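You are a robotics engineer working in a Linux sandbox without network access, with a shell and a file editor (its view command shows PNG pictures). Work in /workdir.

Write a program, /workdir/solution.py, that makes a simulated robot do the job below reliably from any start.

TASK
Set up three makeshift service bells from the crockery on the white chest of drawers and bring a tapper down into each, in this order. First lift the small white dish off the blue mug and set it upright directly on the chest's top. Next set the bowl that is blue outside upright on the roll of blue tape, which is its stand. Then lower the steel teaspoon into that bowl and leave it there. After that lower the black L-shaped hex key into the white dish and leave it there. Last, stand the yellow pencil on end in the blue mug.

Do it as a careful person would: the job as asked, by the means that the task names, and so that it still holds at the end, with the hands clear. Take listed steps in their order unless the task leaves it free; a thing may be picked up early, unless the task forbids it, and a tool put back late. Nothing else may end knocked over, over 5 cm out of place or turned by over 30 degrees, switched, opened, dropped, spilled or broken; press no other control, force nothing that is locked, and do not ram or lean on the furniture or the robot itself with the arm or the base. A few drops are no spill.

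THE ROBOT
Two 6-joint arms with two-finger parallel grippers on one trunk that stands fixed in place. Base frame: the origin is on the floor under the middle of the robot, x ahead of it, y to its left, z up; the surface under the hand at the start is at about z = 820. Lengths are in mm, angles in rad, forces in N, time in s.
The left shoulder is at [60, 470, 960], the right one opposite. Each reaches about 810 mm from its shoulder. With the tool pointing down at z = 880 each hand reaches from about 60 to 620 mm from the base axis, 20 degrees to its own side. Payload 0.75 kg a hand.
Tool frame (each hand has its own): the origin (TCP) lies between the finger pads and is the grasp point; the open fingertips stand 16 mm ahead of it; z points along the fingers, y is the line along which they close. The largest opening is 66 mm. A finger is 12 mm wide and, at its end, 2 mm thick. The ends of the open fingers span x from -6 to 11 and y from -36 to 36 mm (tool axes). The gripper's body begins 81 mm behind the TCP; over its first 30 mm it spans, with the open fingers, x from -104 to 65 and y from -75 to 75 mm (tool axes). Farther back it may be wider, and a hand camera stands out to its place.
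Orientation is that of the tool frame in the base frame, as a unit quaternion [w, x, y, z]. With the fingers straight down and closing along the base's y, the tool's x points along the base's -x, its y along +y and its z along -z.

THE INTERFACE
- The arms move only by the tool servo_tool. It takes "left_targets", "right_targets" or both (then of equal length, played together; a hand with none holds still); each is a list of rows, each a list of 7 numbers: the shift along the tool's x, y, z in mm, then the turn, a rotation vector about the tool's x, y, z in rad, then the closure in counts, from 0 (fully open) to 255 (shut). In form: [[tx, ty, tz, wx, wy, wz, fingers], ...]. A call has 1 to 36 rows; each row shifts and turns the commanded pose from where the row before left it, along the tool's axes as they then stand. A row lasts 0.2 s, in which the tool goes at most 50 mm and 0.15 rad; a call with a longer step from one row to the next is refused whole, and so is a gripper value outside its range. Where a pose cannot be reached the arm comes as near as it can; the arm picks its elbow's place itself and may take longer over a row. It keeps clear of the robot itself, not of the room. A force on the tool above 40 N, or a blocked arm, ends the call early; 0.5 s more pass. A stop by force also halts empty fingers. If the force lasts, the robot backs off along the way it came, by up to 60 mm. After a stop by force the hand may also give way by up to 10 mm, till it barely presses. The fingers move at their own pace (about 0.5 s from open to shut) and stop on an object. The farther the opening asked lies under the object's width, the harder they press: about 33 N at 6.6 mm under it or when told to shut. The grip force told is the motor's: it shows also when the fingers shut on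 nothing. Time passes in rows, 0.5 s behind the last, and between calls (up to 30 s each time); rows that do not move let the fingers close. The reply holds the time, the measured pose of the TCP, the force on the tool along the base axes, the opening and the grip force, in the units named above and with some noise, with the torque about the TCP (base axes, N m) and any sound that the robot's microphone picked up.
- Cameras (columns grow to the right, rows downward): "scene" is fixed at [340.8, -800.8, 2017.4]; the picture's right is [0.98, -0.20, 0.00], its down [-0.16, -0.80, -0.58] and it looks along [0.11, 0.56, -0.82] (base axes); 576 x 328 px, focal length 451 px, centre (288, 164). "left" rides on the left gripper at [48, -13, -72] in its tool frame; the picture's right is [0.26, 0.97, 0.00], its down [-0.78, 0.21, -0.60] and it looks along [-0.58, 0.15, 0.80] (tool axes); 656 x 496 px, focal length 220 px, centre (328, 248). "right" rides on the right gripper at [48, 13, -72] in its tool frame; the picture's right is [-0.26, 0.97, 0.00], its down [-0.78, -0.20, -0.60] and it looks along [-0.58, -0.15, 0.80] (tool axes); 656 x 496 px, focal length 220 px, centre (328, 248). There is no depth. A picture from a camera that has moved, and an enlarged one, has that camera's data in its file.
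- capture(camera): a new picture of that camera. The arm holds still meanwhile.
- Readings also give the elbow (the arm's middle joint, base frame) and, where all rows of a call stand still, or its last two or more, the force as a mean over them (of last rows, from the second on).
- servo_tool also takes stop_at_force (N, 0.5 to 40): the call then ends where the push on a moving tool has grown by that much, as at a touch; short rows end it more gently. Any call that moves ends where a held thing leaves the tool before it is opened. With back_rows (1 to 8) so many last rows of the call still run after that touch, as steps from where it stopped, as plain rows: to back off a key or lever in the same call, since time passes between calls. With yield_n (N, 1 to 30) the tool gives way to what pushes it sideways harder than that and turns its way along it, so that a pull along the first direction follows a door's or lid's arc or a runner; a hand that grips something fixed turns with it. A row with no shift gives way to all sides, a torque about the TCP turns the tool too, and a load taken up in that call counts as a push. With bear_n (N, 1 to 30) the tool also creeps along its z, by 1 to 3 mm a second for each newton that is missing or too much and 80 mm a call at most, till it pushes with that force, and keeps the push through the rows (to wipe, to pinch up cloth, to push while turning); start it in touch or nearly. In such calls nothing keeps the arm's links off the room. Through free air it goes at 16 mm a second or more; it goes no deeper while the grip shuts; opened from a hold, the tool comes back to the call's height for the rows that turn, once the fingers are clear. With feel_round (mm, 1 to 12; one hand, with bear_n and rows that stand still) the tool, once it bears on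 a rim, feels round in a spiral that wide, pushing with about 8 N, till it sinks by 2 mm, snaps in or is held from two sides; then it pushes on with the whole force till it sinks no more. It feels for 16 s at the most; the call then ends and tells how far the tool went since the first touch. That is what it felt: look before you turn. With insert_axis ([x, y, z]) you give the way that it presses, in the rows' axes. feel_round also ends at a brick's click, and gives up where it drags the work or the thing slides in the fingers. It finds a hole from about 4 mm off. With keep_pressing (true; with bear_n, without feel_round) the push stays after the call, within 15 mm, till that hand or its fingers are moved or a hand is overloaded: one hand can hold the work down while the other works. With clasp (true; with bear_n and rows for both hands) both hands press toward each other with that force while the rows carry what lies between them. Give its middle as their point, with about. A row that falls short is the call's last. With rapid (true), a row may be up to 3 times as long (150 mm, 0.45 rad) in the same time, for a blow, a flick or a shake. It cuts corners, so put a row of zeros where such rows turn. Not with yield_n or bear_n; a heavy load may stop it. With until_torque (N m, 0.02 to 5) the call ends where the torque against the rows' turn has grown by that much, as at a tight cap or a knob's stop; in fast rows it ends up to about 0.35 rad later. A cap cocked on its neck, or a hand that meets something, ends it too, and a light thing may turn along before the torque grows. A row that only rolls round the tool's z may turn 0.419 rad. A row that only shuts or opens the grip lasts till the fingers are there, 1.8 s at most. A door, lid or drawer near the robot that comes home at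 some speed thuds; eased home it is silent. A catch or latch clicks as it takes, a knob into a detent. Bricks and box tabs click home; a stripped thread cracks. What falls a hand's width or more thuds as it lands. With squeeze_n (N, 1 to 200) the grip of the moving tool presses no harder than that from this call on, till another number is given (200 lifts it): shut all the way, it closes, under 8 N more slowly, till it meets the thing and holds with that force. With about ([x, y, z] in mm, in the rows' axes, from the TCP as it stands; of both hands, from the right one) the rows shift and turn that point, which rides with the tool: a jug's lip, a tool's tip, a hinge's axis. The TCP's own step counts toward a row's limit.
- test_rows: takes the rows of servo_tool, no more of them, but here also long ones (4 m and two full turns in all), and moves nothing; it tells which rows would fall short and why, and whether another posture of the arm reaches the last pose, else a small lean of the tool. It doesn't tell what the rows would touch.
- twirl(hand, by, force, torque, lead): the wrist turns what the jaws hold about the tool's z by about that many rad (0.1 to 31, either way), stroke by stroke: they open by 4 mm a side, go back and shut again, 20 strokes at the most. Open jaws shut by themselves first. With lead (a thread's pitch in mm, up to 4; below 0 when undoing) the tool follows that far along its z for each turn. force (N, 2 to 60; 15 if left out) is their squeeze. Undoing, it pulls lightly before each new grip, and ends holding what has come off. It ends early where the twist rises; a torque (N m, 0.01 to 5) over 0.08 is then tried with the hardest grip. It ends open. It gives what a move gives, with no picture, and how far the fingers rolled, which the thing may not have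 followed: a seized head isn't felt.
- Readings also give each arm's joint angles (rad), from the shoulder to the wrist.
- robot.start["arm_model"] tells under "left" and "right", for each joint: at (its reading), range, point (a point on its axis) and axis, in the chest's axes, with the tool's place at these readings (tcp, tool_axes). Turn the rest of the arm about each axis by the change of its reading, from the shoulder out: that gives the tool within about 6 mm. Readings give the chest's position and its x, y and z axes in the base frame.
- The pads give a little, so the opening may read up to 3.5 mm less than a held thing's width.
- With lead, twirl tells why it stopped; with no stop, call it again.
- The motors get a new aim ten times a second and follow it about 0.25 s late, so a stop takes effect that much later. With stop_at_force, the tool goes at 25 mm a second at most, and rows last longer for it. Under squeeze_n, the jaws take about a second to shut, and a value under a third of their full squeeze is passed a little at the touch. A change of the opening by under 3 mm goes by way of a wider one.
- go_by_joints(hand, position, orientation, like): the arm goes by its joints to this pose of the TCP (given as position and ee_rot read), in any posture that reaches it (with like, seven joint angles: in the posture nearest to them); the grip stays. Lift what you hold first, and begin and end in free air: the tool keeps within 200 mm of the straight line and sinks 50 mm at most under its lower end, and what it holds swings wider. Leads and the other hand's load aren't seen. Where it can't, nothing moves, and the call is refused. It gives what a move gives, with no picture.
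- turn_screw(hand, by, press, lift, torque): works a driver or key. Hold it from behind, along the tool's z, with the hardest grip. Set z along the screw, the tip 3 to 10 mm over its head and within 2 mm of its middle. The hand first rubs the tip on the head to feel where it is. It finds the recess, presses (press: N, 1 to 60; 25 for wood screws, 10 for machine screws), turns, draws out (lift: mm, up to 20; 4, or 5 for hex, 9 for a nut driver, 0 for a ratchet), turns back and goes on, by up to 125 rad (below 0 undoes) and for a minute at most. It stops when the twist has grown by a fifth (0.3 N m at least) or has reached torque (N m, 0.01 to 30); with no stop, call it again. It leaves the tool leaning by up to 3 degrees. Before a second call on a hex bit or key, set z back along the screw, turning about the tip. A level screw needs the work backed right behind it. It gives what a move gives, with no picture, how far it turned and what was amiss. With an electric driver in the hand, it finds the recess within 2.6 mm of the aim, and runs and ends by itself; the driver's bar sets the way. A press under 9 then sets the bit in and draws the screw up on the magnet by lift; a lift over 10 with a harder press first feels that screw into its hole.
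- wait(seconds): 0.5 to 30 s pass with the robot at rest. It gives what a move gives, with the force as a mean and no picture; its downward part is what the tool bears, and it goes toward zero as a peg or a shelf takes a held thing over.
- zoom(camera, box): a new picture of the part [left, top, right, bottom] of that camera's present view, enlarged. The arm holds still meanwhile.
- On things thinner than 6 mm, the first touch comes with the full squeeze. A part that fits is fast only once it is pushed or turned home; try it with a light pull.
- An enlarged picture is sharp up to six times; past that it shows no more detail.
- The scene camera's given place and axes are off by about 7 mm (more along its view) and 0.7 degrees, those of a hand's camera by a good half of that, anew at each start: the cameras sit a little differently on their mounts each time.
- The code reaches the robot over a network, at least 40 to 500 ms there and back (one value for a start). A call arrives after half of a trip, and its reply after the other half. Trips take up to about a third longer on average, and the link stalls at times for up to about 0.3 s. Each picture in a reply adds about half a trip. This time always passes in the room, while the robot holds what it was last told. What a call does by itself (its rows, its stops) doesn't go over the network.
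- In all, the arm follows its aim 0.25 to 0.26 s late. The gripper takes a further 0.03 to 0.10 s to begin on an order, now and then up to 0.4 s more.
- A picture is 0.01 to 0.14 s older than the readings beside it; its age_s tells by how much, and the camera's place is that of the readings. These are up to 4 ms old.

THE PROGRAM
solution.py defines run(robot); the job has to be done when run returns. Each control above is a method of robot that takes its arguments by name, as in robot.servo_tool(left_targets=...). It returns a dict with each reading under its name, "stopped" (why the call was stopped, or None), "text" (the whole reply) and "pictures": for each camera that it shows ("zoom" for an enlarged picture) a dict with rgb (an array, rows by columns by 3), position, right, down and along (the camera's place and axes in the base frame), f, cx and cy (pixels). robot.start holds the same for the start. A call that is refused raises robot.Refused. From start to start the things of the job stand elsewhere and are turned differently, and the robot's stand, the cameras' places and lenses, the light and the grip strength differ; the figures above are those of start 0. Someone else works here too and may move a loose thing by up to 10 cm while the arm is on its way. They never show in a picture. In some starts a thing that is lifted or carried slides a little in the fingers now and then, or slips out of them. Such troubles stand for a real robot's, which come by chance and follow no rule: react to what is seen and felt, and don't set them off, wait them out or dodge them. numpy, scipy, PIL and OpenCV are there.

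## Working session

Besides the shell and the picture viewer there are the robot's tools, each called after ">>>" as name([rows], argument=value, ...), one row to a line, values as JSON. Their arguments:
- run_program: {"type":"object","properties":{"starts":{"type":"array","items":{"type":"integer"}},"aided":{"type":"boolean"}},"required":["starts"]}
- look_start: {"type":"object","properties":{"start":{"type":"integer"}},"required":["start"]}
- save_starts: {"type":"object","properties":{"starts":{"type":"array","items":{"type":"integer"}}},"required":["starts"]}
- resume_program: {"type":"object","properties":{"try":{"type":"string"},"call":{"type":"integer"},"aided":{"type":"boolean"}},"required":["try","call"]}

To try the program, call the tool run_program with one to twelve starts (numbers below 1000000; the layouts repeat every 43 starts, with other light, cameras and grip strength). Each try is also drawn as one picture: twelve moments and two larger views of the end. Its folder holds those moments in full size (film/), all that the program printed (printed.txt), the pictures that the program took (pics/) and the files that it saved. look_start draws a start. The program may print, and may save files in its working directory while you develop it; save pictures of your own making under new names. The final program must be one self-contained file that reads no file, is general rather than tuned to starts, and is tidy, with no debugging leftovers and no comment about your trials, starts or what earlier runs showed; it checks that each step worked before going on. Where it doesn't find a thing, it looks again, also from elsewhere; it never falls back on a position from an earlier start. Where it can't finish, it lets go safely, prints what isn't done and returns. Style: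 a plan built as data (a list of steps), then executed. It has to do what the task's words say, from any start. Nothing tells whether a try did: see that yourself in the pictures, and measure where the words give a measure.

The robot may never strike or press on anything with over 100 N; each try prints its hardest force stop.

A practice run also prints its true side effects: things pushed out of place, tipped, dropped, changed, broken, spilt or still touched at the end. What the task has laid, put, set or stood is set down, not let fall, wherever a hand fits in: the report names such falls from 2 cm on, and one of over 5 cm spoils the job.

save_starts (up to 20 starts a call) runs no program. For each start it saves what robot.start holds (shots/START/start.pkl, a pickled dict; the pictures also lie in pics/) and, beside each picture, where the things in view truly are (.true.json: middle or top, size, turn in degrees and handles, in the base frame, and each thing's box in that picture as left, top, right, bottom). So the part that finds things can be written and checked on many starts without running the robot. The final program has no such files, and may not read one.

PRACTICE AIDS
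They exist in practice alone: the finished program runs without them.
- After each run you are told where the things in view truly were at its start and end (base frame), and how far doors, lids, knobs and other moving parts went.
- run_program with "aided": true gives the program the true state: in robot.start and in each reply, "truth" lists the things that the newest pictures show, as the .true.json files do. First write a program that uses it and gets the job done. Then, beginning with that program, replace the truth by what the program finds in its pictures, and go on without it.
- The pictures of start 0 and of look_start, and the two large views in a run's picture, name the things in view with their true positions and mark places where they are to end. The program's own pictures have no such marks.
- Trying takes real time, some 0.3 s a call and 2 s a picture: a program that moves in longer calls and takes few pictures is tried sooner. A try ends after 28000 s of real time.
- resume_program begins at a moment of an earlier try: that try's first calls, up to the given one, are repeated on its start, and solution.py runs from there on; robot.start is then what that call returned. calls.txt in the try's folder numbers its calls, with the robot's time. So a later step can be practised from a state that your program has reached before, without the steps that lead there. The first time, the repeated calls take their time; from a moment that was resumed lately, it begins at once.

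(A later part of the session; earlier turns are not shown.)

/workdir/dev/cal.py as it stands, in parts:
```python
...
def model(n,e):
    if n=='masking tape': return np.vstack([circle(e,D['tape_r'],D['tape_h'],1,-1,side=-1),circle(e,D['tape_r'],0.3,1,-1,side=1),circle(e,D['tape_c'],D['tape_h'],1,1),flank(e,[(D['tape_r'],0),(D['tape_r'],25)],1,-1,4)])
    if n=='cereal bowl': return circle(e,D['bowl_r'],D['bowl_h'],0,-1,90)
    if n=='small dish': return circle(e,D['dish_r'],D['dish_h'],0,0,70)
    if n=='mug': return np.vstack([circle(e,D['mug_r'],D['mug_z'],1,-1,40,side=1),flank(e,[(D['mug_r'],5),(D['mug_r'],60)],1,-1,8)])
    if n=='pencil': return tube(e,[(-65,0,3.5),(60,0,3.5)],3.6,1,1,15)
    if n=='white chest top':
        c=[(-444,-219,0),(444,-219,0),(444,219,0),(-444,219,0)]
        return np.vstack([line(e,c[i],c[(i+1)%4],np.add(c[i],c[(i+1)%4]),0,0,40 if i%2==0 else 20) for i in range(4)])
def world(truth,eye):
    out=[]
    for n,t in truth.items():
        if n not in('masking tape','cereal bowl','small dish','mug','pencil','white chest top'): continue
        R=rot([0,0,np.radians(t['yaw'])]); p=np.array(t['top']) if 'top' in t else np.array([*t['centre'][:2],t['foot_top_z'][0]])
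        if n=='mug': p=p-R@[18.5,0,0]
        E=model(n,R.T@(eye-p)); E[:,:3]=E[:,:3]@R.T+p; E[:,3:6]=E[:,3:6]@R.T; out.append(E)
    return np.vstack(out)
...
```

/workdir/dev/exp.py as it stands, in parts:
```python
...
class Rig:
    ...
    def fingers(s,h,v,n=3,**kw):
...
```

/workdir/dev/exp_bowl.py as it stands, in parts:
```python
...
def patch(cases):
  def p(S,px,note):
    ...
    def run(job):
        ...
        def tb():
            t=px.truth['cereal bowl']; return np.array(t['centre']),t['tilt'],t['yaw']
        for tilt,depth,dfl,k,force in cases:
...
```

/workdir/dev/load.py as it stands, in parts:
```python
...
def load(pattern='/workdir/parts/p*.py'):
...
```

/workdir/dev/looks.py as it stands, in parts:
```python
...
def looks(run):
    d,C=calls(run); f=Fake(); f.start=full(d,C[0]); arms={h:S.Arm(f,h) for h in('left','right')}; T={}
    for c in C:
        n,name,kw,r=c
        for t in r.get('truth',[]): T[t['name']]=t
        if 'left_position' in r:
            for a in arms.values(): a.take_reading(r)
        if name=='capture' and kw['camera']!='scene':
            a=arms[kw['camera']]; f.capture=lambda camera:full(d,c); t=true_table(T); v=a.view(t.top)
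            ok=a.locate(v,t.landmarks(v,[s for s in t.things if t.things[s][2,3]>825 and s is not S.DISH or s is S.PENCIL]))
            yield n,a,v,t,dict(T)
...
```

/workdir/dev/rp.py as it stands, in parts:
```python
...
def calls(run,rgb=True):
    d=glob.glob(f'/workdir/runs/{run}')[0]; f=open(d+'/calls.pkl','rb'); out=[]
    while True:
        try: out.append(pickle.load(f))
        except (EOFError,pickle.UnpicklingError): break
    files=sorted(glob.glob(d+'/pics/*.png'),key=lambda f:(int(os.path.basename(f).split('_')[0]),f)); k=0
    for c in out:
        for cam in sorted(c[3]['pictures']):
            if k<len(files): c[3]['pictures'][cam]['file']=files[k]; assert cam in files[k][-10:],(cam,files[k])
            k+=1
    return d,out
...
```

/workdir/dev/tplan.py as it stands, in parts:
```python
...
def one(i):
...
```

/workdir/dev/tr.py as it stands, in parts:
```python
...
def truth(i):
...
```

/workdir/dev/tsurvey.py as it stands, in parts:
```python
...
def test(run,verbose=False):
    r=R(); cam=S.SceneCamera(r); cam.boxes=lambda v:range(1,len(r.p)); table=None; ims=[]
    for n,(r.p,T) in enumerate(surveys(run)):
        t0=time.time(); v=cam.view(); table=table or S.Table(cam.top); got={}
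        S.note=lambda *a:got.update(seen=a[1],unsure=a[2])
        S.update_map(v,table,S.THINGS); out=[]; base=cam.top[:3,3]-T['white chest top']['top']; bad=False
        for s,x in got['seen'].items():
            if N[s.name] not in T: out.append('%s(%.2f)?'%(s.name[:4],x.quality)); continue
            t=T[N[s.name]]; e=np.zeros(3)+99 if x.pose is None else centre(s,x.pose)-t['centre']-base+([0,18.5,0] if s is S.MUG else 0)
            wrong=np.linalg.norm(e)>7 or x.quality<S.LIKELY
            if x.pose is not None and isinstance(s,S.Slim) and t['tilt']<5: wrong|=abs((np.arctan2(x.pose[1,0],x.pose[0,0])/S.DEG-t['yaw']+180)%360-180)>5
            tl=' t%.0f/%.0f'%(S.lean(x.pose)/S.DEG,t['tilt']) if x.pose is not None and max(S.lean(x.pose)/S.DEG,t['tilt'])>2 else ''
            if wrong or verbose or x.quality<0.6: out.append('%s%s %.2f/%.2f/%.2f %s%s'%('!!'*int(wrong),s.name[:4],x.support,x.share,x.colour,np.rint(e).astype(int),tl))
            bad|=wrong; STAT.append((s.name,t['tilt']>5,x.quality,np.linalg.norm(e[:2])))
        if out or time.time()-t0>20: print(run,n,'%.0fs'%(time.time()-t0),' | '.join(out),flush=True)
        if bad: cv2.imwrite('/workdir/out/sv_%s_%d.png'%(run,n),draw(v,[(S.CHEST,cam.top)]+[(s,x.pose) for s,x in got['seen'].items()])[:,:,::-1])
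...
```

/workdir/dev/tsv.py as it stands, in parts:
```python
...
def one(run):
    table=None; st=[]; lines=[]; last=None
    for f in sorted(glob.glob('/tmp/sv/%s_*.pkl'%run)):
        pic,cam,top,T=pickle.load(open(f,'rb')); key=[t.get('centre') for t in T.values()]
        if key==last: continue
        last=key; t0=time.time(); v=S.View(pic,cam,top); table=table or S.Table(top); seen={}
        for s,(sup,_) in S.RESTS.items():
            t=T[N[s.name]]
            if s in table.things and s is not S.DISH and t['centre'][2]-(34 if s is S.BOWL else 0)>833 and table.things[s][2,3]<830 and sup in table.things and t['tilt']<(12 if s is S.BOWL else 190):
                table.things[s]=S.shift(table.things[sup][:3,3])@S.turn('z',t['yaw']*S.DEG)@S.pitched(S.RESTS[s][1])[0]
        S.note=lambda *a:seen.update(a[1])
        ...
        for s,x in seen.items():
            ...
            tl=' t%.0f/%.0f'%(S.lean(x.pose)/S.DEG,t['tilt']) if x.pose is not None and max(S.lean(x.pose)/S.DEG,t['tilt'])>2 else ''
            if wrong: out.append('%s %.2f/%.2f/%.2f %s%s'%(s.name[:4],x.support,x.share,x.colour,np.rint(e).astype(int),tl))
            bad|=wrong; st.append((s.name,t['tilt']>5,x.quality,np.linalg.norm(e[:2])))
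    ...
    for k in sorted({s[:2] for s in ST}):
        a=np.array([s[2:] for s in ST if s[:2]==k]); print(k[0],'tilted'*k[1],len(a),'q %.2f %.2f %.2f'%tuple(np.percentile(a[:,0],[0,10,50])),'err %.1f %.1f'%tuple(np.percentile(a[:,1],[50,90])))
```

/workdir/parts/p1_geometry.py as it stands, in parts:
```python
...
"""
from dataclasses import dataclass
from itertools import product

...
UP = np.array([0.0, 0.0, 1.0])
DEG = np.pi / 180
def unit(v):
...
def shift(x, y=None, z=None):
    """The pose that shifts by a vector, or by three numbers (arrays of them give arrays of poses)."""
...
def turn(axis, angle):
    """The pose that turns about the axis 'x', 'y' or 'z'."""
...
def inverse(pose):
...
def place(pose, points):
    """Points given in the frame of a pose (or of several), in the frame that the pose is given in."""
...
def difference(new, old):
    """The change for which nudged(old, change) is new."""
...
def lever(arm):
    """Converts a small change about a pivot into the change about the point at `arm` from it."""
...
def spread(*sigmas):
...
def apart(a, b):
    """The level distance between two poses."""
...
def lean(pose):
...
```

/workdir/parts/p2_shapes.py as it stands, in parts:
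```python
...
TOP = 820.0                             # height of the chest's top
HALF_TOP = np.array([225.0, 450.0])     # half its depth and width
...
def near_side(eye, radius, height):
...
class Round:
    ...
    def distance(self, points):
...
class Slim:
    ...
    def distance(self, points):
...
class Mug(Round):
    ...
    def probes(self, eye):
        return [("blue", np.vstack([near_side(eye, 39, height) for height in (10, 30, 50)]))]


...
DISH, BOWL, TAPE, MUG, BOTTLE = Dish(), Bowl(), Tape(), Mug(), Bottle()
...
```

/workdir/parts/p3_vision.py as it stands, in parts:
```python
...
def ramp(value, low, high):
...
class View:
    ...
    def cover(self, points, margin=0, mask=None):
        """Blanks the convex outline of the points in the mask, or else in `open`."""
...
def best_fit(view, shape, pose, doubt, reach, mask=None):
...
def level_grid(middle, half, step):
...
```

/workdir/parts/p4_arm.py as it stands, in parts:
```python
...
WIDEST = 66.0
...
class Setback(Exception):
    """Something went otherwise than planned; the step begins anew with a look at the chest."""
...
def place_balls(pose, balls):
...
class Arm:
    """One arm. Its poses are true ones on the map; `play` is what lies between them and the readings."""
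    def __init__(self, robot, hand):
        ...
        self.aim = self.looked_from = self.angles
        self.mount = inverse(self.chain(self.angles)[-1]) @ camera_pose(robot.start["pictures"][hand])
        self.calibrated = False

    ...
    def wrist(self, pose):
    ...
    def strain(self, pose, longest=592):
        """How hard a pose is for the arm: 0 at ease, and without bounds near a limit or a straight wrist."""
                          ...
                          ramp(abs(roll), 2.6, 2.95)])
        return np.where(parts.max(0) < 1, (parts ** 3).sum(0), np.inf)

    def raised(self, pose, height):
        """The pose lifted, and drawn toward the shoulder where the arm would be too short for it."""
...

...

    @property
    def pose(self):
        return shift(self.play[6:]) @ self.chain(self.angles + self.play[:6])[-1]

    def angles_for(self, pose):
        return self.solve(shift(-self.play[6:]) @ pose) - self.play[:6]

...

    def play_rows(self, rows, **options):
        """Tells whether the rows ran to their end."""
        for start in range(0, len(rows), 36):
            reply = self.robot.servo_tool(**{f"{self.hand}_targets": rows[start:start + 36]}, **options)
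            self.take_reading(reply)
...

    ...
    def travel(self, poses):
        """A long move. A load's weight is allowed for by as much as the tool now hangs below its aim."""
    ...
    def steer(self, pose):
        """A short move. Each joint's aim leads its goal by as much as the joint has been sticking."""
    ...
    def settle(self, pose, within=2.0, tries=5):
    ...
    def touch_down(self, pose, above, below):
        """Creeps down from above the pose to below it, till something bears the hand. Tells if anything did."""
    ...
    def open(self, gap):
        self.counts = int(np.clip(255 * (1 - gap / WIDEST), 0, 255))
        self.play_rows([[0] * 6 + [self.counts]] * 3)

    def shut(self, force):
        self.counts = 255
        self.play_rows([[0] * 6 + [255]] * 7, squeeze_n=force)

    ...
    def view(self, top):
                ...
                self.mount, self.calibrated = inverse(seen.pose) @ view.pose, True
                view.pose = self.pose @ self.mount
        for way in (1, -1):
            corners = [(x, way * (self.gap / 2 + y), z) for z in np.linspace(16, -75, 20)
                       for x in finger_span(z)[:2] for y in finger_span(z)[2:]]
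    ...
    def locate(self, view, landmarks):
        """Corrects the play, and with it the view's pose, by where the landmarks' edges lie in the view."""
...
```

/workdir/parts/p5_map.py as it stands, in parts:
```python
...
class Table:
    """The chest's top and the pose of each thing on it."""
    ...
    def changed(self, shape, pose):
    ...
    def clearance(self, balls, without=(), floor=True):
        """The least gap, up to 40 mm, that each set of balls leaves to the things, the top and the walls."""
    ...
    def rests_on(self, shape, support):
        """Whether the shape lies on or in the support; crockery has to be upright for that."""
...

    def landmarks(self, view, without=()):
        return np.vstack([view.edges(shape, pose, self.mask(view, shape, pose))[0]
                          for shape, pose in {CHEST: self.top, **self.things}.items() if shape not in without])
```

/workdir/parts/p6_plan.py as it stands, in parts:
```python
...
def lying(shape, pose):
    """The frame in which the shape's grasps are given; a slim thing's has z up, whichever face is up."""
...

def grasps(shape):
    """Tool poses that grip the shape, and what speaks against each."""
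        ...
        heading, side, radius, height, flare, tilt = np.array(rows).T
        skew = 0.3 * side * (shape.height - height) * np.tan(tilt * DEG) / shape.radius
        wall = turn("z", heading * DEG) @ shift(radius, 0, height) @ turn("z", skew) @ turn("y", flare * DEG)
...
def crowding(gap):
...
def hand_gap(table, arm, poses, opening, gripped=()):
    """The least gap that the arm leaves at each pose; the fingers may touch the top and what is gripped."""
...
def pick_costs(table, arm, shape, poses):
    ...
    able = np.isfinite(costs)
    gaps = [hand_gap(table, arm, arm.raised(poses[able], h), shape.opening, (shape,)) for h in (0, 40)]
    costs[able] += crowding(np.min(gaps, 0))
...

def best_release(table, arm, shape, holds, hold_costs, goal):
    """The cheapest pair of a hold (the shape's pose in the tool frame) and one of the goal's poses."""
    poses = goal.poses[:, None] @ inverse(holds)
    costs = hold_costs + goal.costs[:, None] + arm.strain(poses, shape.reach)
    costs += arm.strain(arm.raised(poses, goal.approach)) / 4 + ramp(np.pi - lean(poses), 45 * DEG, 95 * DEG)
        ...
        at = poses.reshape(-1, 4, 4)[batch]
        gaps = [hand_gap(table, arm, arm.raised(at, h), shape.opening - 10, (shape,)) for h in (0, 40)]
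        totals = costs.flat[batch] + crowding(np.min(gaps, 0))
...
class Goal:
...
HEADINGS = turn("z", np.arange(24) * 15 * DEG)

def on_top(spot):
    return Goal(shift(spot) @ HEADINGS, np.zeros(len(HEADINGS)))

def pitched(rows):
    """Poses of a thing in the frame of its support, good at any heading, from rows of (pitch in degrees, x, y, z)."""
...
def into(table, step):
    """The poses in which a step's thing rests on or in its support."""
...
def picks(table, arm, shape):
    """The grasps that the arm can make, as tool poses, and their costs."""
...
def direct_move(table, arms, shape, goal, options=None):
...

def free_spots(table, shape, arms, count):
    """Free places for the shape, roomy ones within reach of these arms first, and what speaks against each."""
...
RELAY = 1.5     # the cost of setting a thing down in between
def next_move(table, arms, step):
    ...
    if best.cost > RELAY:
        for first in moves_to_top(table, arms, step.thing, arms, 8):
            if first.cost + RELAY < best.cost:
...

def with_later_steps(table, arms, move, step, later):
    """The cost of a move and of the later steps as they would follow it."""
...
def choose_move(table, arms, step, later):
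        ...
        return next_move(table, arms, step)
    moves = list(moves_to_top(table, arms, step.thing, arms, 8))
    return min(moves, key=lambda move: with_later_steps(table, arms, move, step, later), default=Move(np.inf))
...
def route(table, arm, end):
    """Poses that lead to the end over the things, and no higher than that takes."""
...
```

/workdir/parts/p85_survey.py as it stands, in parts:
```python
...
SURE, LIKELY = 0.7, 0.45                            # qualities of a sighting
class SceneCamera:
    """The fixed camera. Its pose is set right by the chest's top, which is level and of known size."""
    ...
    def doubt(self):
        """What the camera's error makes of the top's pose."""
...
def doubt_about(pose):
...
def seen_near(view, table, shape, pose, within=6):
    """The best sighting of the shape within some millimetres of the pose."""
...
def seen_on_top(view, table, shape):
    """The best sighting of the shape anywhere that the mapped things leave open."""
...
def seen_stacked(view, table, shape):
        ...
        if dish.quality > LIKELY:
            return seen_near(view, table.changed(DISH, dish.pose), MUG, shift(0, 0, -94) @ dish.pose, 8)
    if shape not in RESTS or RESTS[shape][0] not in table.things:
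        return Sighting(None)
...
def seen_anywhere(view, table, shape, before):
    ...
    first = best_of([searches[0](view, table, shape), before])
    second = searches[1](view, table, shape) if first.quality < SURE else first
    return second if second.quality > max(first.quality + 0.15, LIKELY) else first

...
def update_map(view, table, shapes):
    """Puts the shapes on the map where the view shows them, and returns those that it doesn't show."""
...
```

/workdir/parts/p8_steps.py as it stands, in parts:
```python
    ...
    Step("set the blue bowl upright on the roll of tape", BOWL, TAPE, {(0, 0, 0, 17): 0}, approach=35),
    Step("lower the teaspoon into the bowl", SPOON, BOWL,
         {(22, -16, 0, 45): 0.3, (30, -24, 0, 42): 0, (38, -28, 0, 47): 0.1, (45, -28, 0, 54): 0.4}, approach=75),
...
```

```bash
cd /workdir; python3 - <<'E'
import sys; sys.path.insert(0,'dev'); from ed import *
sub('p2_shapes.py','near_side(eye, 39, height) for height in (10, 30, 50)','near_side(eye, 37.5, height) for height in (12, 30, 50)')
sub('p85_survey.py','''            return seen_near(view, table.changed(DISH, dish.pose), MUG, shift(0, 0, -94) @ dish.pose, 8)
''','''            mug = seen_near(view, table.changed(DISH, dish.pose), MUG, shift(0, 0, -94) @ dish.pose, 8)
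            mug.share += dish.share * dish.quality
            return mug
''')
sub('p85_survey.py','''    second = searches[1](view, table, shape) if first.quality < SURE else first
''','''    enough = LIKELY + 0.1 if searches[0] is seen_on_top else SURE
    second = searches[1](view, table, shape) if first.quality < enough else first
''')
cut('p6_plan.py','def on_top(','def pitched','''def on_top(table, shape, spot):
    """The poses in which the shape lies free on the top at the spot."""
    poses = shift(spot) @ HEADINGS
    balls = place_balls(poses, shape.balls)
    room = table.clearance(balls, (shape,), floor=False)
    margin = table.margin(balls[..., :3]).min(1)
    return Goal(poses, crowding(room - 4) + crowding(margin + 5) / 2)


''')
cut('p6_plan.py','def free_spots(','RELAY =','''def free_spots(table, shape, arms, needs):
    """Places on the top with room for the shape, roomy ones first and those in reach of the arms, as each is needed."""
    radius = shape.radius if isinstance(shape, Round) else 20
    spots = level_grid(table.top[:3, 3], HALF_TOP, 10) + TOP * UP
    spots = spots[table.margin(spots) > radius + 3]
    columns = spots[:, None] + np.array([3, 20, 45, 65])[:, None] * UP
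    room = np.min([other.distance(place(inverse(pose), columns)).min(1) - radius
                   for other, pose in table.things.items() if other is not shape], 0)
    costs = crowding(room - 4) + ramp(-room, -70, -30) / 2 + ramp(-table.margin(spots), -shape.radius - 25, -radius)
    for arm, need in zip(arms, needs):
        costs += 4 * need * np.maximum((apart(shift(spots), shift(arm.shoulder)) - 540) / 260, 0) ** 2
    while np.isfinite(costs.min()):
        spot = spots[costs.argmin()]
        costs[abs(spots - spot).max(1) < 35] = np.inf
        yield spot


def moves_to_top(table, arms, shape, sharing):
    """Moves that set the shape on the top. With `sharing` at 1, both arms should reach it there alike."""
    options = {arm: picks(table, arm, shape) for arm in arms}
    least = [options[arm][1].min(initial=np.inf) for arm in arms]
    if np.isfinite(min(least)):
        for spot in islice(free_spots(table, shape, arms, [1 if cost == min(least) else sharing for cost in least]), 30):
            move = direct_move(table, arms, shape, on_top(table, shape, spot), options)
            if move.arm:
                move.spot = spot
                yield move


''')
cut('p6_plan.py','''        for first in moves_to_top''','''def with_later''','''        for count, first in enumerate(moves_to_top(table, arms, step.thing, 1)):
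            if first.cost + RELAY < best.cost:
                first.cost += RELAY + direct_move(table.changed(step.thing, first.end), arms, step.thing, goal).cost
                best = min(best, first, key=lambda move: move.cost)
            if best.cost < RELAY + count / 2:
                break
    return best


''')
sub('p6_plan.py','moves = list(moves_to_top(table, arms, step.thing, arms, 8))','moves = islice(moves_to_top(table, arms, step.thing, 0.25), 10)')
sub('p1_geometry.py','from itertools import product','from itertools import islice, product')
E
python3 dev/tplan.py | cut -c1-200 | grep -E "NONE| [2-9]\.[0-9] |[0-9][0-9]\.[0-9] "; python3 dev/tsv.py 006_start8 | head -2
```

```text
1 (12s) bowR 3.6 t47/47 D558/511> | bowL 0.0 t18/18 D494/445
2 (16s) bowR 4.5 t18/18 D562/561> | bowL 1.5 t47/47 D556/487
3 (13s) bowL 0.6 t34/34 D538/489 | penL 2.2 t12/12 D531/519>
4 (17s) bowR 2.0 t23/23 D550/494> | bowL 0.0 t18/18 D434/401 | spoR 2.1 t15/15 D553/552>
5 (11s) bowR 2.4 t23/23 D546/499> | bowL 0.3 t18/18 D548/508
8 (19s) bowR 3.3 t18/18 D543/529> | bowL 1.5 t47/47 D556/477 | spoR 1.9 t15/15 D449/520>
9 (11s) bowR 3.8 t47/47 D546/552> | bowL 0.0 t18/18 D525/482
12 (10s) bowR 2.5 t40/40 D544/524> | bowL 0.1 t18/18 D532/417
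13 (25s) bowR 3.5 t18/18 D497/470> | bowL 2.0 t47/47 D568/531 | spoL 3.1 t30/52 D557/569
14 (19s) disR 1.5 t33/33 D436/585> | bowR 3.2 t34/34 D538/535> | bowL 1.0 t40/40 D549/479 | spoR 2.2 t0/0 D547/543>
15 (10s) disR 2.3 t47/47 D449/557> | bowL 1.1 t40/40 D548/531 | spoL 2.1 t0/45 D552/577 | penR 1.3 t12/93 D557/524
16 (12s) bowR 2.6 t34/34 D551/514> | bowL 0.0 t18/18 D512/506 | hexL 1.9 t0/0 D442/530>
18 (15s) bowR 5.3 t47/47 D550/554> | bowL 0.6 t34/34 D537/484
20 (9s) bowR 2.5 t34/34 D554/518> | bowL 0.0 t18/18 D495/439
22 (16s) bowR 2.3 t34/34 D543/471> | bowL 0.0 t18/18 D467/474 | spoR 4.0 t30/30 D581/513>
26 (9s) bowR 2.0 t23/23 D541/536> | bowL 0.1 t18/18 D539/507
bottle  1 q 0.88 0.88 0.88 err 1.8 1.8
bowl  1 q 1.00 1.00 1.00 err 1.1 1.1
```

```bash
cd /workdir; cat > parts/p9_job.py <<'E'


# ---------------------------------------------------------------- doing it

HELD = spread(4, 1.5, 4, 0.06, 0.1, 0.06)   # doubt about a held thing, in the tool's axes
ATTEMPTS = 8                                # for each step


class Job:
    def __init__(self, robot):
        self.arms = [Arm(robot, hand) for hand in ("left", "right")]
        self.camera = SceneCamera(robot)
        self.table = None

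    def go(self, arm, pose):
        arm.travel(route(self.table, arm, pose) if self.table else [pose])

    def park(self):
        for arm in self.arms:
            if apart(arm.pose, arm.home) > 60:
                self.go(arm, arm.home)

    # Looking

    def look(self, arm):
        """A view from the hand. It sets the arm's pose right, and that of crockery in the fingers."""
        view = arm.view(self.table.top)
        if arm.load and isinstance(arm.load[0], Round):
            shape, hold = arm.load
            about = lever(arm.held[:3, 3] - arm.pose[:3, 3]) @ np.kron(np.eye(2), arm.pose[:3, :3])
            seen = best_fit(view, shape, arm.held, about @ HELD @ about.T, 24)
            note("load", shape.name, "%.2f %.2f" % (seen.support, seen.share), difference(inverse(arm.pose) @ seen.pose, hold) * [1, 1, 1, 57, 57, 57], "gap", arm.gap)
            if seen.support > 0.6:
                arm.load = shape, inverse(arm.pose) @ seen.pose
        if arm.load:
            view.cover(place(arm.held, arm.load[0].hull), 12)
        arm.locate(view, self.table.landmarks(view))
        return view

    def wake(self, arm):
        """Opens the hand. Its first look is taken from high above the things, as its pose is still in doubt."""
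        arm.open(WIDEST)
        if not arm.calibrated:
            self.go(arm, shift(365, 140 * arm.side, 1135) @ turn("z", -0.8 * arm.side) @ turn("y", np.pi - 0.25))
            self.look(arm)

    def lookouts(self, places):
        """Views from the hands: of these places first, then of the whole top."""
        for target in places + list(place(self.table.top, [(-30, y, 0) for y in (320, 110, -110, -320)])):
            arm = min(self.arms, key=lambda arm: np.linalg.norm(target - arm.shoulder))
            x, y, _ = target - arm.shoulder
            height = 40 if BOTTLE in self.table.things else 150
            pose = shift(arm.shoulder) @ turn("z", np.arctan2(y, x)) @ shift(min(np.hypot(x, y) - 150, 450), 0, height)
            pose = pose @ turn("y", np.pi - 0.2)
            if hand_gap(self.table, arm, pose[None], WIDEST)[0] < 20:
                pose = arm.raised(pose, 70)
            self.wake(arm)
            self.go(arm, pose)
            note("LOOKOUT", target)
            yield self.look(arm)
            self.park()

    def survey(self):
        """Maps the things with the scene camera, and looks from the hands for those that it doesn't show."""
        self.park()
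        scene = self.camera.view()
        self.table = self.table or Table(self.camera.top)
        before = dict(self.table.things)
        for shapes in (ROUND_THINGS, SLIM_THINGS):
            missing = update_map(scene, self.table, shapes)
            self.table.things.update({shape: before[shape] for shape in missing if shape in before})
            if BOTTLE in missing and BOTTLE in before:
                missing.remove(BOTTLE)
            places = [before[shape][:3, 3] for shape in missing if shape in before]
            for view in self.lookouts(places) if missing else ():
                missing = update_map(view, self.table, missing)
                if not missing:
                    break
        self.park()
        note("TRUTH", self.table)

    def check_support(self, arm, view, support):
        """Finds the support anew; where the hand's view doesn't show it, in the scene camera's."""
        pose = self.table.things[support]
        seen = seen_near(view, self.table, support, pose, 12)
        note("find", support.name, seen, pose)
        if seen.quality < SURE or seen.share < 0.4:
            view = self.camera.view()
            view.cover(place(arm.held, arm.load[0].hull), 6)
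            seen = seen_near(view, self.table, support, pose)
            note("find", support.name, seen, pose)
            if seen.quality > LIKELY:
                return
            seen = seen_on_top(view, self.table, support)
        if seen.quality > SURE:
            self.table.things[support] = seen.pose

    # Handling

    def pick(self, arm, shape, grasp):
        things, crockery = self.table.things, isinstance(shape, Round)
        grip = inverse(lying(shape, things[shape])) @ grasp
        self.wake(arm)
        self.go(arm, arm.raised(grasp, 75))
        for height, opening in ((42, WIDEST), (25 if crockery else 14, shape.opening)):
            view = self.look(arm)
            seen = seen_near(view, self.table, shape, things[shape], 12)
            note("find", shape.name, seen, things[shape])
            if seen.quality < LIKELY:
                update_map(view, self.table, [shape])
                raise Setback(f"the {shape.name} is not where it was")
            things[shape] = seen.pose
            grasp = lying(shape, seen.pose) @ grip
            arm.open(opening)
            arm.steer(arm.raised(grasp, height))
            arm.settle(arm.raised(grasp, height), 3.0, 3)
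        if crockery:
            arm.steer(arm.raised(grasp, 10))
            arm.settle(grasp)
        else:
            arm.touch_down(grasp, 11, 14)
        arm.shut()
        note("shut", arm.gap, difference(arm.pose, grasp) * [1, 1, 1, 57, 57, 57])
        if not shape.thickness[0] < arm.gap < shape.thickness[1]:
            raise Setback(f"the fingers have no sound grip on the {shape.name}")
        arm.load = shape, inverse(grasp) @ things.pop(shape)
        arm.travel([arm.raised(grasp, 50)])
        arm.settle(arm.raised(grasp, 45), 12.0, 2)
        self.look(arm)
        if arm.gap < shape.thickness[0]:
            raise Setback(f"the {shape.name} has slid in the fingers")

    def hover(self, arm, goal):
        """Brings the load over the best of the goal's poses, and returns that one."""
        shape, hold = arm.load
        turning = Rotation.from_matrix(goal.poses[:, :3, :3] @ arm.held[:3, :3].T).magnitude()
        goal = replace(goal, costs=goal.costs + 0.2 * turning)
        cost, end, _ = best_release(self.table, arm, shape, hold[None], 0, goal, slack=8)
        if not np.isfinite(cost):
            raise Setback(f"the {shape.name} can't be set down as it is held")
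        self.go(arm, arm.raised(goal.poses[end] @ inverse(hold), goal.approach + 15))
        return goal.poses[end]

    def lower(self, arm, end, approach):
        """Lowers the load till it is borne, lets go and takes the hand away."""
        shape = arm.load[0]
        for _ in range(2):
            arm.settle(arm.raised(end @ inverse(arm.load[1]), approach), 3.0, 4)
            self.look(arm)
        release = end @ inverse(arm.load[1])
        for height in np.linspace(approach, 14, int(approach / 25) + 2)[1:]:
            arm.steer(arm.raised(release, height))
        arm.settle(arm.raised(release, 14), 3.0, 2)
        arm.touch_down(release, 11, 3 if shape in (KEY, SPOON) else 20)
        note("release", difference(arm.pose, release) * [1, 1, 1, 57, 57, 57])
        self.table.things[shape], arm.load = end, None
        arm.open(shape.opening)
        if shape is PENCIL:
            arm.travel([arm.pose @ shift(0, 0, -45)])

    def put_on_top(self, arm, spot):
        goal = on_top(self.table, arm.load[0], spot)
        self.lower(arm, self.hover(arm, goal), goal.approach)

    def put_into(self, arm, step):
        for _ in range(3):
            expected = self.table.things[step.support]
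            end = self.hover(arm, into(self.table, step))
            self.check_support(arm, self.look(arm), step.support)
            found = self.table.things[step.support]
            if apart(found, expected) < 15 and lean(end @ inverse(arm.held)) < 8 * DEG:
                return self.lower(arm, shift(found[:3, 3] - expected[:3, 3]) @ end, step.approach)
        raise Setback(f"the {step.thing.name} doesn't come into line with the {step.support.name}")

    def let_go(self, arm, origin):
        """Sets down what the hand still holds, best where it came from, and takes the hand clear."""
        if arm.load:
            for spot in [origin, *islice(free_spots(self.table, arm.load[0], [arm], [1]), 8)]:
                with suppress(Setback):
                    if arm.load:
                        self.put_on_top(arm, spot)
        if arm.load:
            arm.touch_down(arm.pose, 0, arm.held[2, 3] - TOP + 20)
            arm.load = None
        if arm.gap < 25:
            arm.open(30)
        arm.travel([arm.raised(arm.pose, 60)])

    def attempt(self, step):
        """One move toward the step's end. Tells whether there was any to make."""
        if not {step.thing, step.support} - {CHEST} <= set(self.table.things):
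            return False
        move = choose_move(self.table, self.arms, step, PLAN[PLAN.index(step) + 1:])
        if move.arm is None:
            return False
        note("MOVE", step.thing.name, move.arm.hand, "%.1f" % move.cost, move.spot, "tilt %.0f" % (180 - lean(move.grasp) / DEG))
        origin = np.r_[self.table.things[step.thing][:2, 3], TOP]
        try:
            self.pick(move.arm, step.thing, move.grasp)
            if move.spot is None:
                self.put_into(move.arm, step)
            else:
                self.put_on_top(move.arm, move.spot)
        except Setback as setback:
            note("SETBACK", setback)
            print(f"Setback: {setback}.")
        finally:
            self.let_go(move.arm, origin)
        return True

    def left_to_do(self):
        return [step for step in PLAN if not (self.table and self.table.rests_on(step.thing, step.support))]

    def run(self):
        """Surveys and makes one move at a time, always for the first step that the survey doesn't show done."""
        spent = Counter()
        while True:
            try:
                self.survey()
                steps = self.left_to_do()
                if not steps or spent[steps[0].words] >= ATTEMPTS:
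                    return steps
                spent[steps[0].words] += 1 if self.attempt(steps[0]) else ATTEMPTS / 2
            except Setback as setback:
                note("SETBACK", setback)
                print(f"Setback: {setback}.")
                spent[None] += 1
                if spent[None] >= ATTEMPTS:
                    return self.left_to_do()


def run(robot):
    steps = Job(robot).run()
    for step in steps:
        print(f"Not done: {step.words}.")
    if not steps:
        print("The three bells are set up, each with its tapper.")
E
python3 - <<'E'
import sys; sys.path.insert(0,'dev'); from ed import *
sub('p1_geometry.py','from dataclasses import dataclass','from collections import Counter\nfrom contextlib import suppress\nfrom dataclasses import dataclass, replace')
sub('p4_arm.py','''    def angles_for(''','''    @property
    def held(self):
        return self.pose @ self.load[1]

    def angles_for(''')
sub('p4_arm.py','''        self.counts = int(np.clip(255 * (1 - gap / WIDEST), 0, 255))
        self.play_rows([[0] * 6 + [self.counts]] * 3)
''','''        self.counts = int(np.clip(255 * (1 - gap / WIDEST), 0, 255))
        if abs(self.gap - gap) > 2:
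            self.play_rows([[0] * 6 + [self.counts]] * 3)
''')
sub('p4_arm.py','def shut(self, force):','def shut(self):'); sub('p4_arm.py',', squeeze_n=force)',')')
sub('p4_arm.py','def play_rows(self, rows, **options):','def play_rows(self, rows):'); sub('p4_arm.py','rows[start:start + 36]}, **options)','rows[start:start + 36]})')
sub('p4_arm.py','''        return np.where(parts.max(0) < 1, (parts ** 3).sum(0), np.inf)''','''        return np.where(parts.max(0) < 1, (parts ** 3 + 2 * parts ** 16).sum(0), np.inf)''')
sub('p4_arm.py','''            view.pose = self.pose @ self.mount
        return seen.support > 0.45
''','''            view.pose = self.pose @ self.mount
        note("locate", "%.2f" % seen.support, self.play[:6] / DEG, self.play[6:])
''')
sub('p6_plan.py','def best_release(table, arm, shape, holds, hold_costs, goal):','def best_release(table, arm, shape, holds, hold_costs, goal, slack=0):')
sub('p6_plan.py','goal.costs[:, None] + arm.strain(poses, shape.reach)','goal.costs[:, None] + arm.strain(poses, shape.reach + slack)')
sub('p6_plan.py','shape.opening - 10, (shape,))','shape.opening, (shape,))')
sub('p5_map.py','''    def landmarks(self, view, without=()):''','''    def landmarks(self, view):''')
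sub('p5_map.py','''.items() if shape not in without])''','''.items()
                          if shape is CHEST or doubt_about(pose) is LYING])''')
p='/workdir/dev/looks.py'; s=open(p).read()
s=s.replace("ok=a.locate(v,t.landmarks(v,[s for s in t.things if t.things[s][2,3]>825 and s is not S.DISH or s is S.PENCIL]))","a.locate(v,S.Table(t.top,{s:P for s,P in t.things.items() if P[2,3]<=825 or s is S.DISH}).landmarks(v))")
open(p,'w').write(s)
E
cat > dev/harness.py <<'E'
"""Development wrapper: logs calls and notes; truth (if aided) goes to the notes only."""
import pickle, time, traceback, os, numpy as np
from load import load
np.set_printoptions(precision=1,suppress=True,linewidth=200)
N={'dish':'small dish','bowl':'cereal bowl','tape':'masking tape','spoon':'teaspoon','hex key':'hex key','pencil':'pencil','mug':'mug','bottle':'water bottle'}
class Proxy:
    def __init__(s,robot):
        s.r=robot; s.start=robot.start; s.Refused=robot.Refused; s.n=0; s.truth={}; s.f=open('calls.pkl','wb'); s.store('start',{},robot.start)
    def store(s,name,kw,r):
        for t in r.get('truth',[]): s.truth[t['name']]=t
        r=dict(r); r.pop('truth',None) if False else 0; r['pictures']={c:{k:v for k,v in p.items() if k!='rgb'} for c,p in r.get('pictures',{}).items()}
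        pickle.dump((s.n,name,kw,r),s.f); s.f.flush()
    def __getattr__(s,name):
        def call(**kw):
            r=getattr(s.r,name)(**kw); s.n+=1; s.store(name,kw,r); return r
        return call
def tpose(S,T,s):
    t=T[N[s.name]]; P=S.shift(*t['centre'][:2],t['foot_top_z'][0])@S.turn('z',t['yaw']*S.DEG)
    return P@S.shift(-18.5,0,0) if s is S.MUG else P@S.shift(0,-15.5,0) if s is S.KEY else P
def brief(T,names=None):
    return ' | '.join('%s %s y%.0f t%.0f'%(n[-4:],np.array(t['centre']).astype(int),t['yaw'],t['tilt']) for n,t in T.items() if 'tilt' in t and n not in('lid','water bottle') and (names is None or n in names))
def noter(S,p,log):
    cur=[None]
    def note(*a):
        if a[0]=='MOVE': cur[0]=N[a[1]]
        if a[0]=='map': a=['map']+['%s%s %.2f'%(s.name[:4],'?'*(s in a[2]),x.quality) for s,x in a[1].items()]
        if a[0]=='find':
            x=a[2]; a=['find',a[1],'%.2f/%.2f/%.2f'%(x.support,x.share,x.colour),S.difference(x.pose,a[3])*[1,1,1,57,57,57]]
        if a[0]=='TRUTH':
            print('%4d'%p.n,'MAP',' | '.join('%s %s t%.0f'%(s.name[:4],P[:3,3].astype(int),S.lean(P)/S.DEG) for s,P in a[1].things.items()),file=log); a=['TRUTH',brief(p.truth)]
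        t=p.truth.get(cur[0]); extra=' @ %s z%s y%.0f t%.0f'%(np.array(t['centre'][:2]).astype(int),np.array(t['foot_top_z']).astype(int),t['yaw'],t['tilt']) if t and a[0] in('shut','load','release','SETBACK','find') else ''
        print('%4d'%p.n,*a,extra,file=log,flush=True)
    return note
def main(robot,patch=None):
    S=load(); p=Proxy(robot); t0=time.process_time(); S.note=note=noter(S,p,open('notes.txt','w'))
    if patch: patch(S,p,note)
    try: S.run(p)
    except Exception: traceback.print_exc(); note(traceback.format_exc())
    note('END cpu %.0f'%(time.process_time()-t0))
E
cat > dev/stub.py <<'E'
import os, sys
os.environ['OMP_NUM_THREADS']='1'; os.environ['OPENBLAS_NUM_THREADS']='1'
sys.path.insert(0,'/workdir/dev')
import harness
def run(robot): harness.main(robot)
E
cp dev/stub.py solution.py; python3 dev/tplan.py 13 14 15 22 18| cut -c1-200
```

```text
13 (21s) disR 1.6 t47/47 D367/557> | bowR 2.4 t18/18 D497/510> | bowL 0.9 t40/40 D491/544 | spoL 3.1 t30/52 D557/569
14 (16s) disR 1.6 t47/47 D375/559> | bowR 3.2 t34/34 D538/535> | bowL 1.0 t40/40 D549/479 | spoR 2.2 t0/0 D547/543>
15 (10s) disR 2.3 t47/47 D449/557> | bowL 1.1 t40/40 D548/531 | spoL 2.1 t0/45 D552/577 | penR 1.3 t12/93 D557/524
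22 (15s) bowR 2.3 t34/34 D543/471> | bowL 0.0 t18/18 D460/493 | spoR 4.1 t30/30 D581/513>
18 (13s) bowR 3.9 t47/47 D550/500> | bowL 0.1 t18/18 D539/452 | hexL 2.6 t15/15 D433/519>
```

>>> run_program(starts=[1,3], aided=true)

```text
start 1: the program ran to its end; ended at 396 s after 262 calls; force stops 2, the hardest at 40 N; side effects: none; picture: runs/011_start1/film.png
truly, at the start (base frame, mm): small dish middle [528.0, -140.0, 926.0], turned 90.0 degrees; white chest top top [511.0, 100.0, 820.0], turned -90.0 degrees; cereal bowl middle [661.0, -92.0, 854.0], turned 177.0 degrees; masking tape middle [573.0, 277.0, 832.0], turned 88.0 degrees; teaspoon middle [343.0, 93.0, 827.0], turned 100.0 degrees; hex key middle [400.0, 283.0, 822.0], turned -150.0 degrees; pencil middle [297.0, -105.0, 824.0], turned 97.0 degrees; mug middle [528.0, -122.0, 867.0], turned 90.0 degrees; lid middle [528.0, 450.0, 1030.0], turned -110.0 degrees
truly, at the end (base frame, mm): small dish middle [409.0, -61.0, 831.0], turned 105.0 degrees; white chest top top [511.0, 100.0, 820.0], turned -90.0 degrees; cereal bowl middle [574.0, 280.0, 870.0], turned 161.0 degrees; masking tape middle [574.0, 280.0, 832.0], turned 88.0 degrees; teaspoon middle [580.0, 255.0, 883.0], turned 104.0 degrees; hex key middle [422.0, -67.0, 838.0], turned 150.0 degrees; pencil middle [543.0, -143.0, 898.0], turned 161.0 degrees; mug middle [523.0, -121.0, 867.0], turned 99.0 degrees
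truly, parts that move: top white chest drawer slides from 0 (shut) to 343 (open) mm: 0 at the start, 0 to 0 on the way, 0 at the end; second white chest drawer slides from 0 (shut) to 343 (open) mm: 0 at the start, 0 to 0 on the way, 0 at the end
The three bells are set up, each with its tapper.

start 3: the program ran to its end; ended at 112 s after 78 calls; force stops 0; side effects: none; picture: runs/011_start3/film.png
truly, at the start (base frame, mm): small dish middle [556.0, -140.0, 926.0], turned 90.0 degrees; white chest top top [511.0, 100.0, 820.0], turned -90.0 degrees; cereal bowl middle [585.0, 27.0, 854.0], turned 177.0 degrees; masking tape middle [645.0, 302.0, 832.0], turned 32.0 degrees; teaspoon middle [479.0, 191.0, 827.0], turned 26.0 degrees; hex key middle [319.0, 190.0, 822.0], turned -138.0 degrees; pencil middle [452.0, 12.0, 824.0], turned -66.0 degrees; mug middle [556.0, -122.0, 867.0], turned 90.0 degrees; lid middle [556.0, 450.0, 1030.0], turned -110.0 degrees; water bottle middle [556.0, 450.0, 926.0], turned -110.0 degrees
truly, at the end (base frame, mm): small dish middle [370.0, -21.0, 831.0], turned 93.0 degrees; white chest top top [511.0, 100.0, 820.0], turned -90.0 degrees; cereal bowl middle [650.0, -4.0, 854.0], turned 176.0 degrees; masking tape middle [645.0, 302.0, 832.0], turned 32.0 degrees; teaspoon middle [479.0, 191.0, 827.0], turned 26.0 degrees; hex key middle [319.0, 190.0, 822.0], turned -138.0 degrees; pencil middle [452.0, 12.0, 824.0], turned -66.0 degrees; mug middle [556.0, -122.0, 867.0], turned 90.0 degrees
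truly, parts that move: top white chest drawer slides from 0 (shut) to 343 (open) mm: 0 at the start, 0 to 0 on the way, 0 at the end; second white chest drawer slides from 0 (shut) to 343 (open) mm: 0 at the start, 0 to 0 on the way, 0 at the end
Setback: the bowl is not where it was.
Not done: set the blue bowl upright on the roll of tape.
Not done: lower the teaspoon into the bowl.
Not done: lower the hex key into the dish.
Not done: stand the pencil on end in the mug.
```

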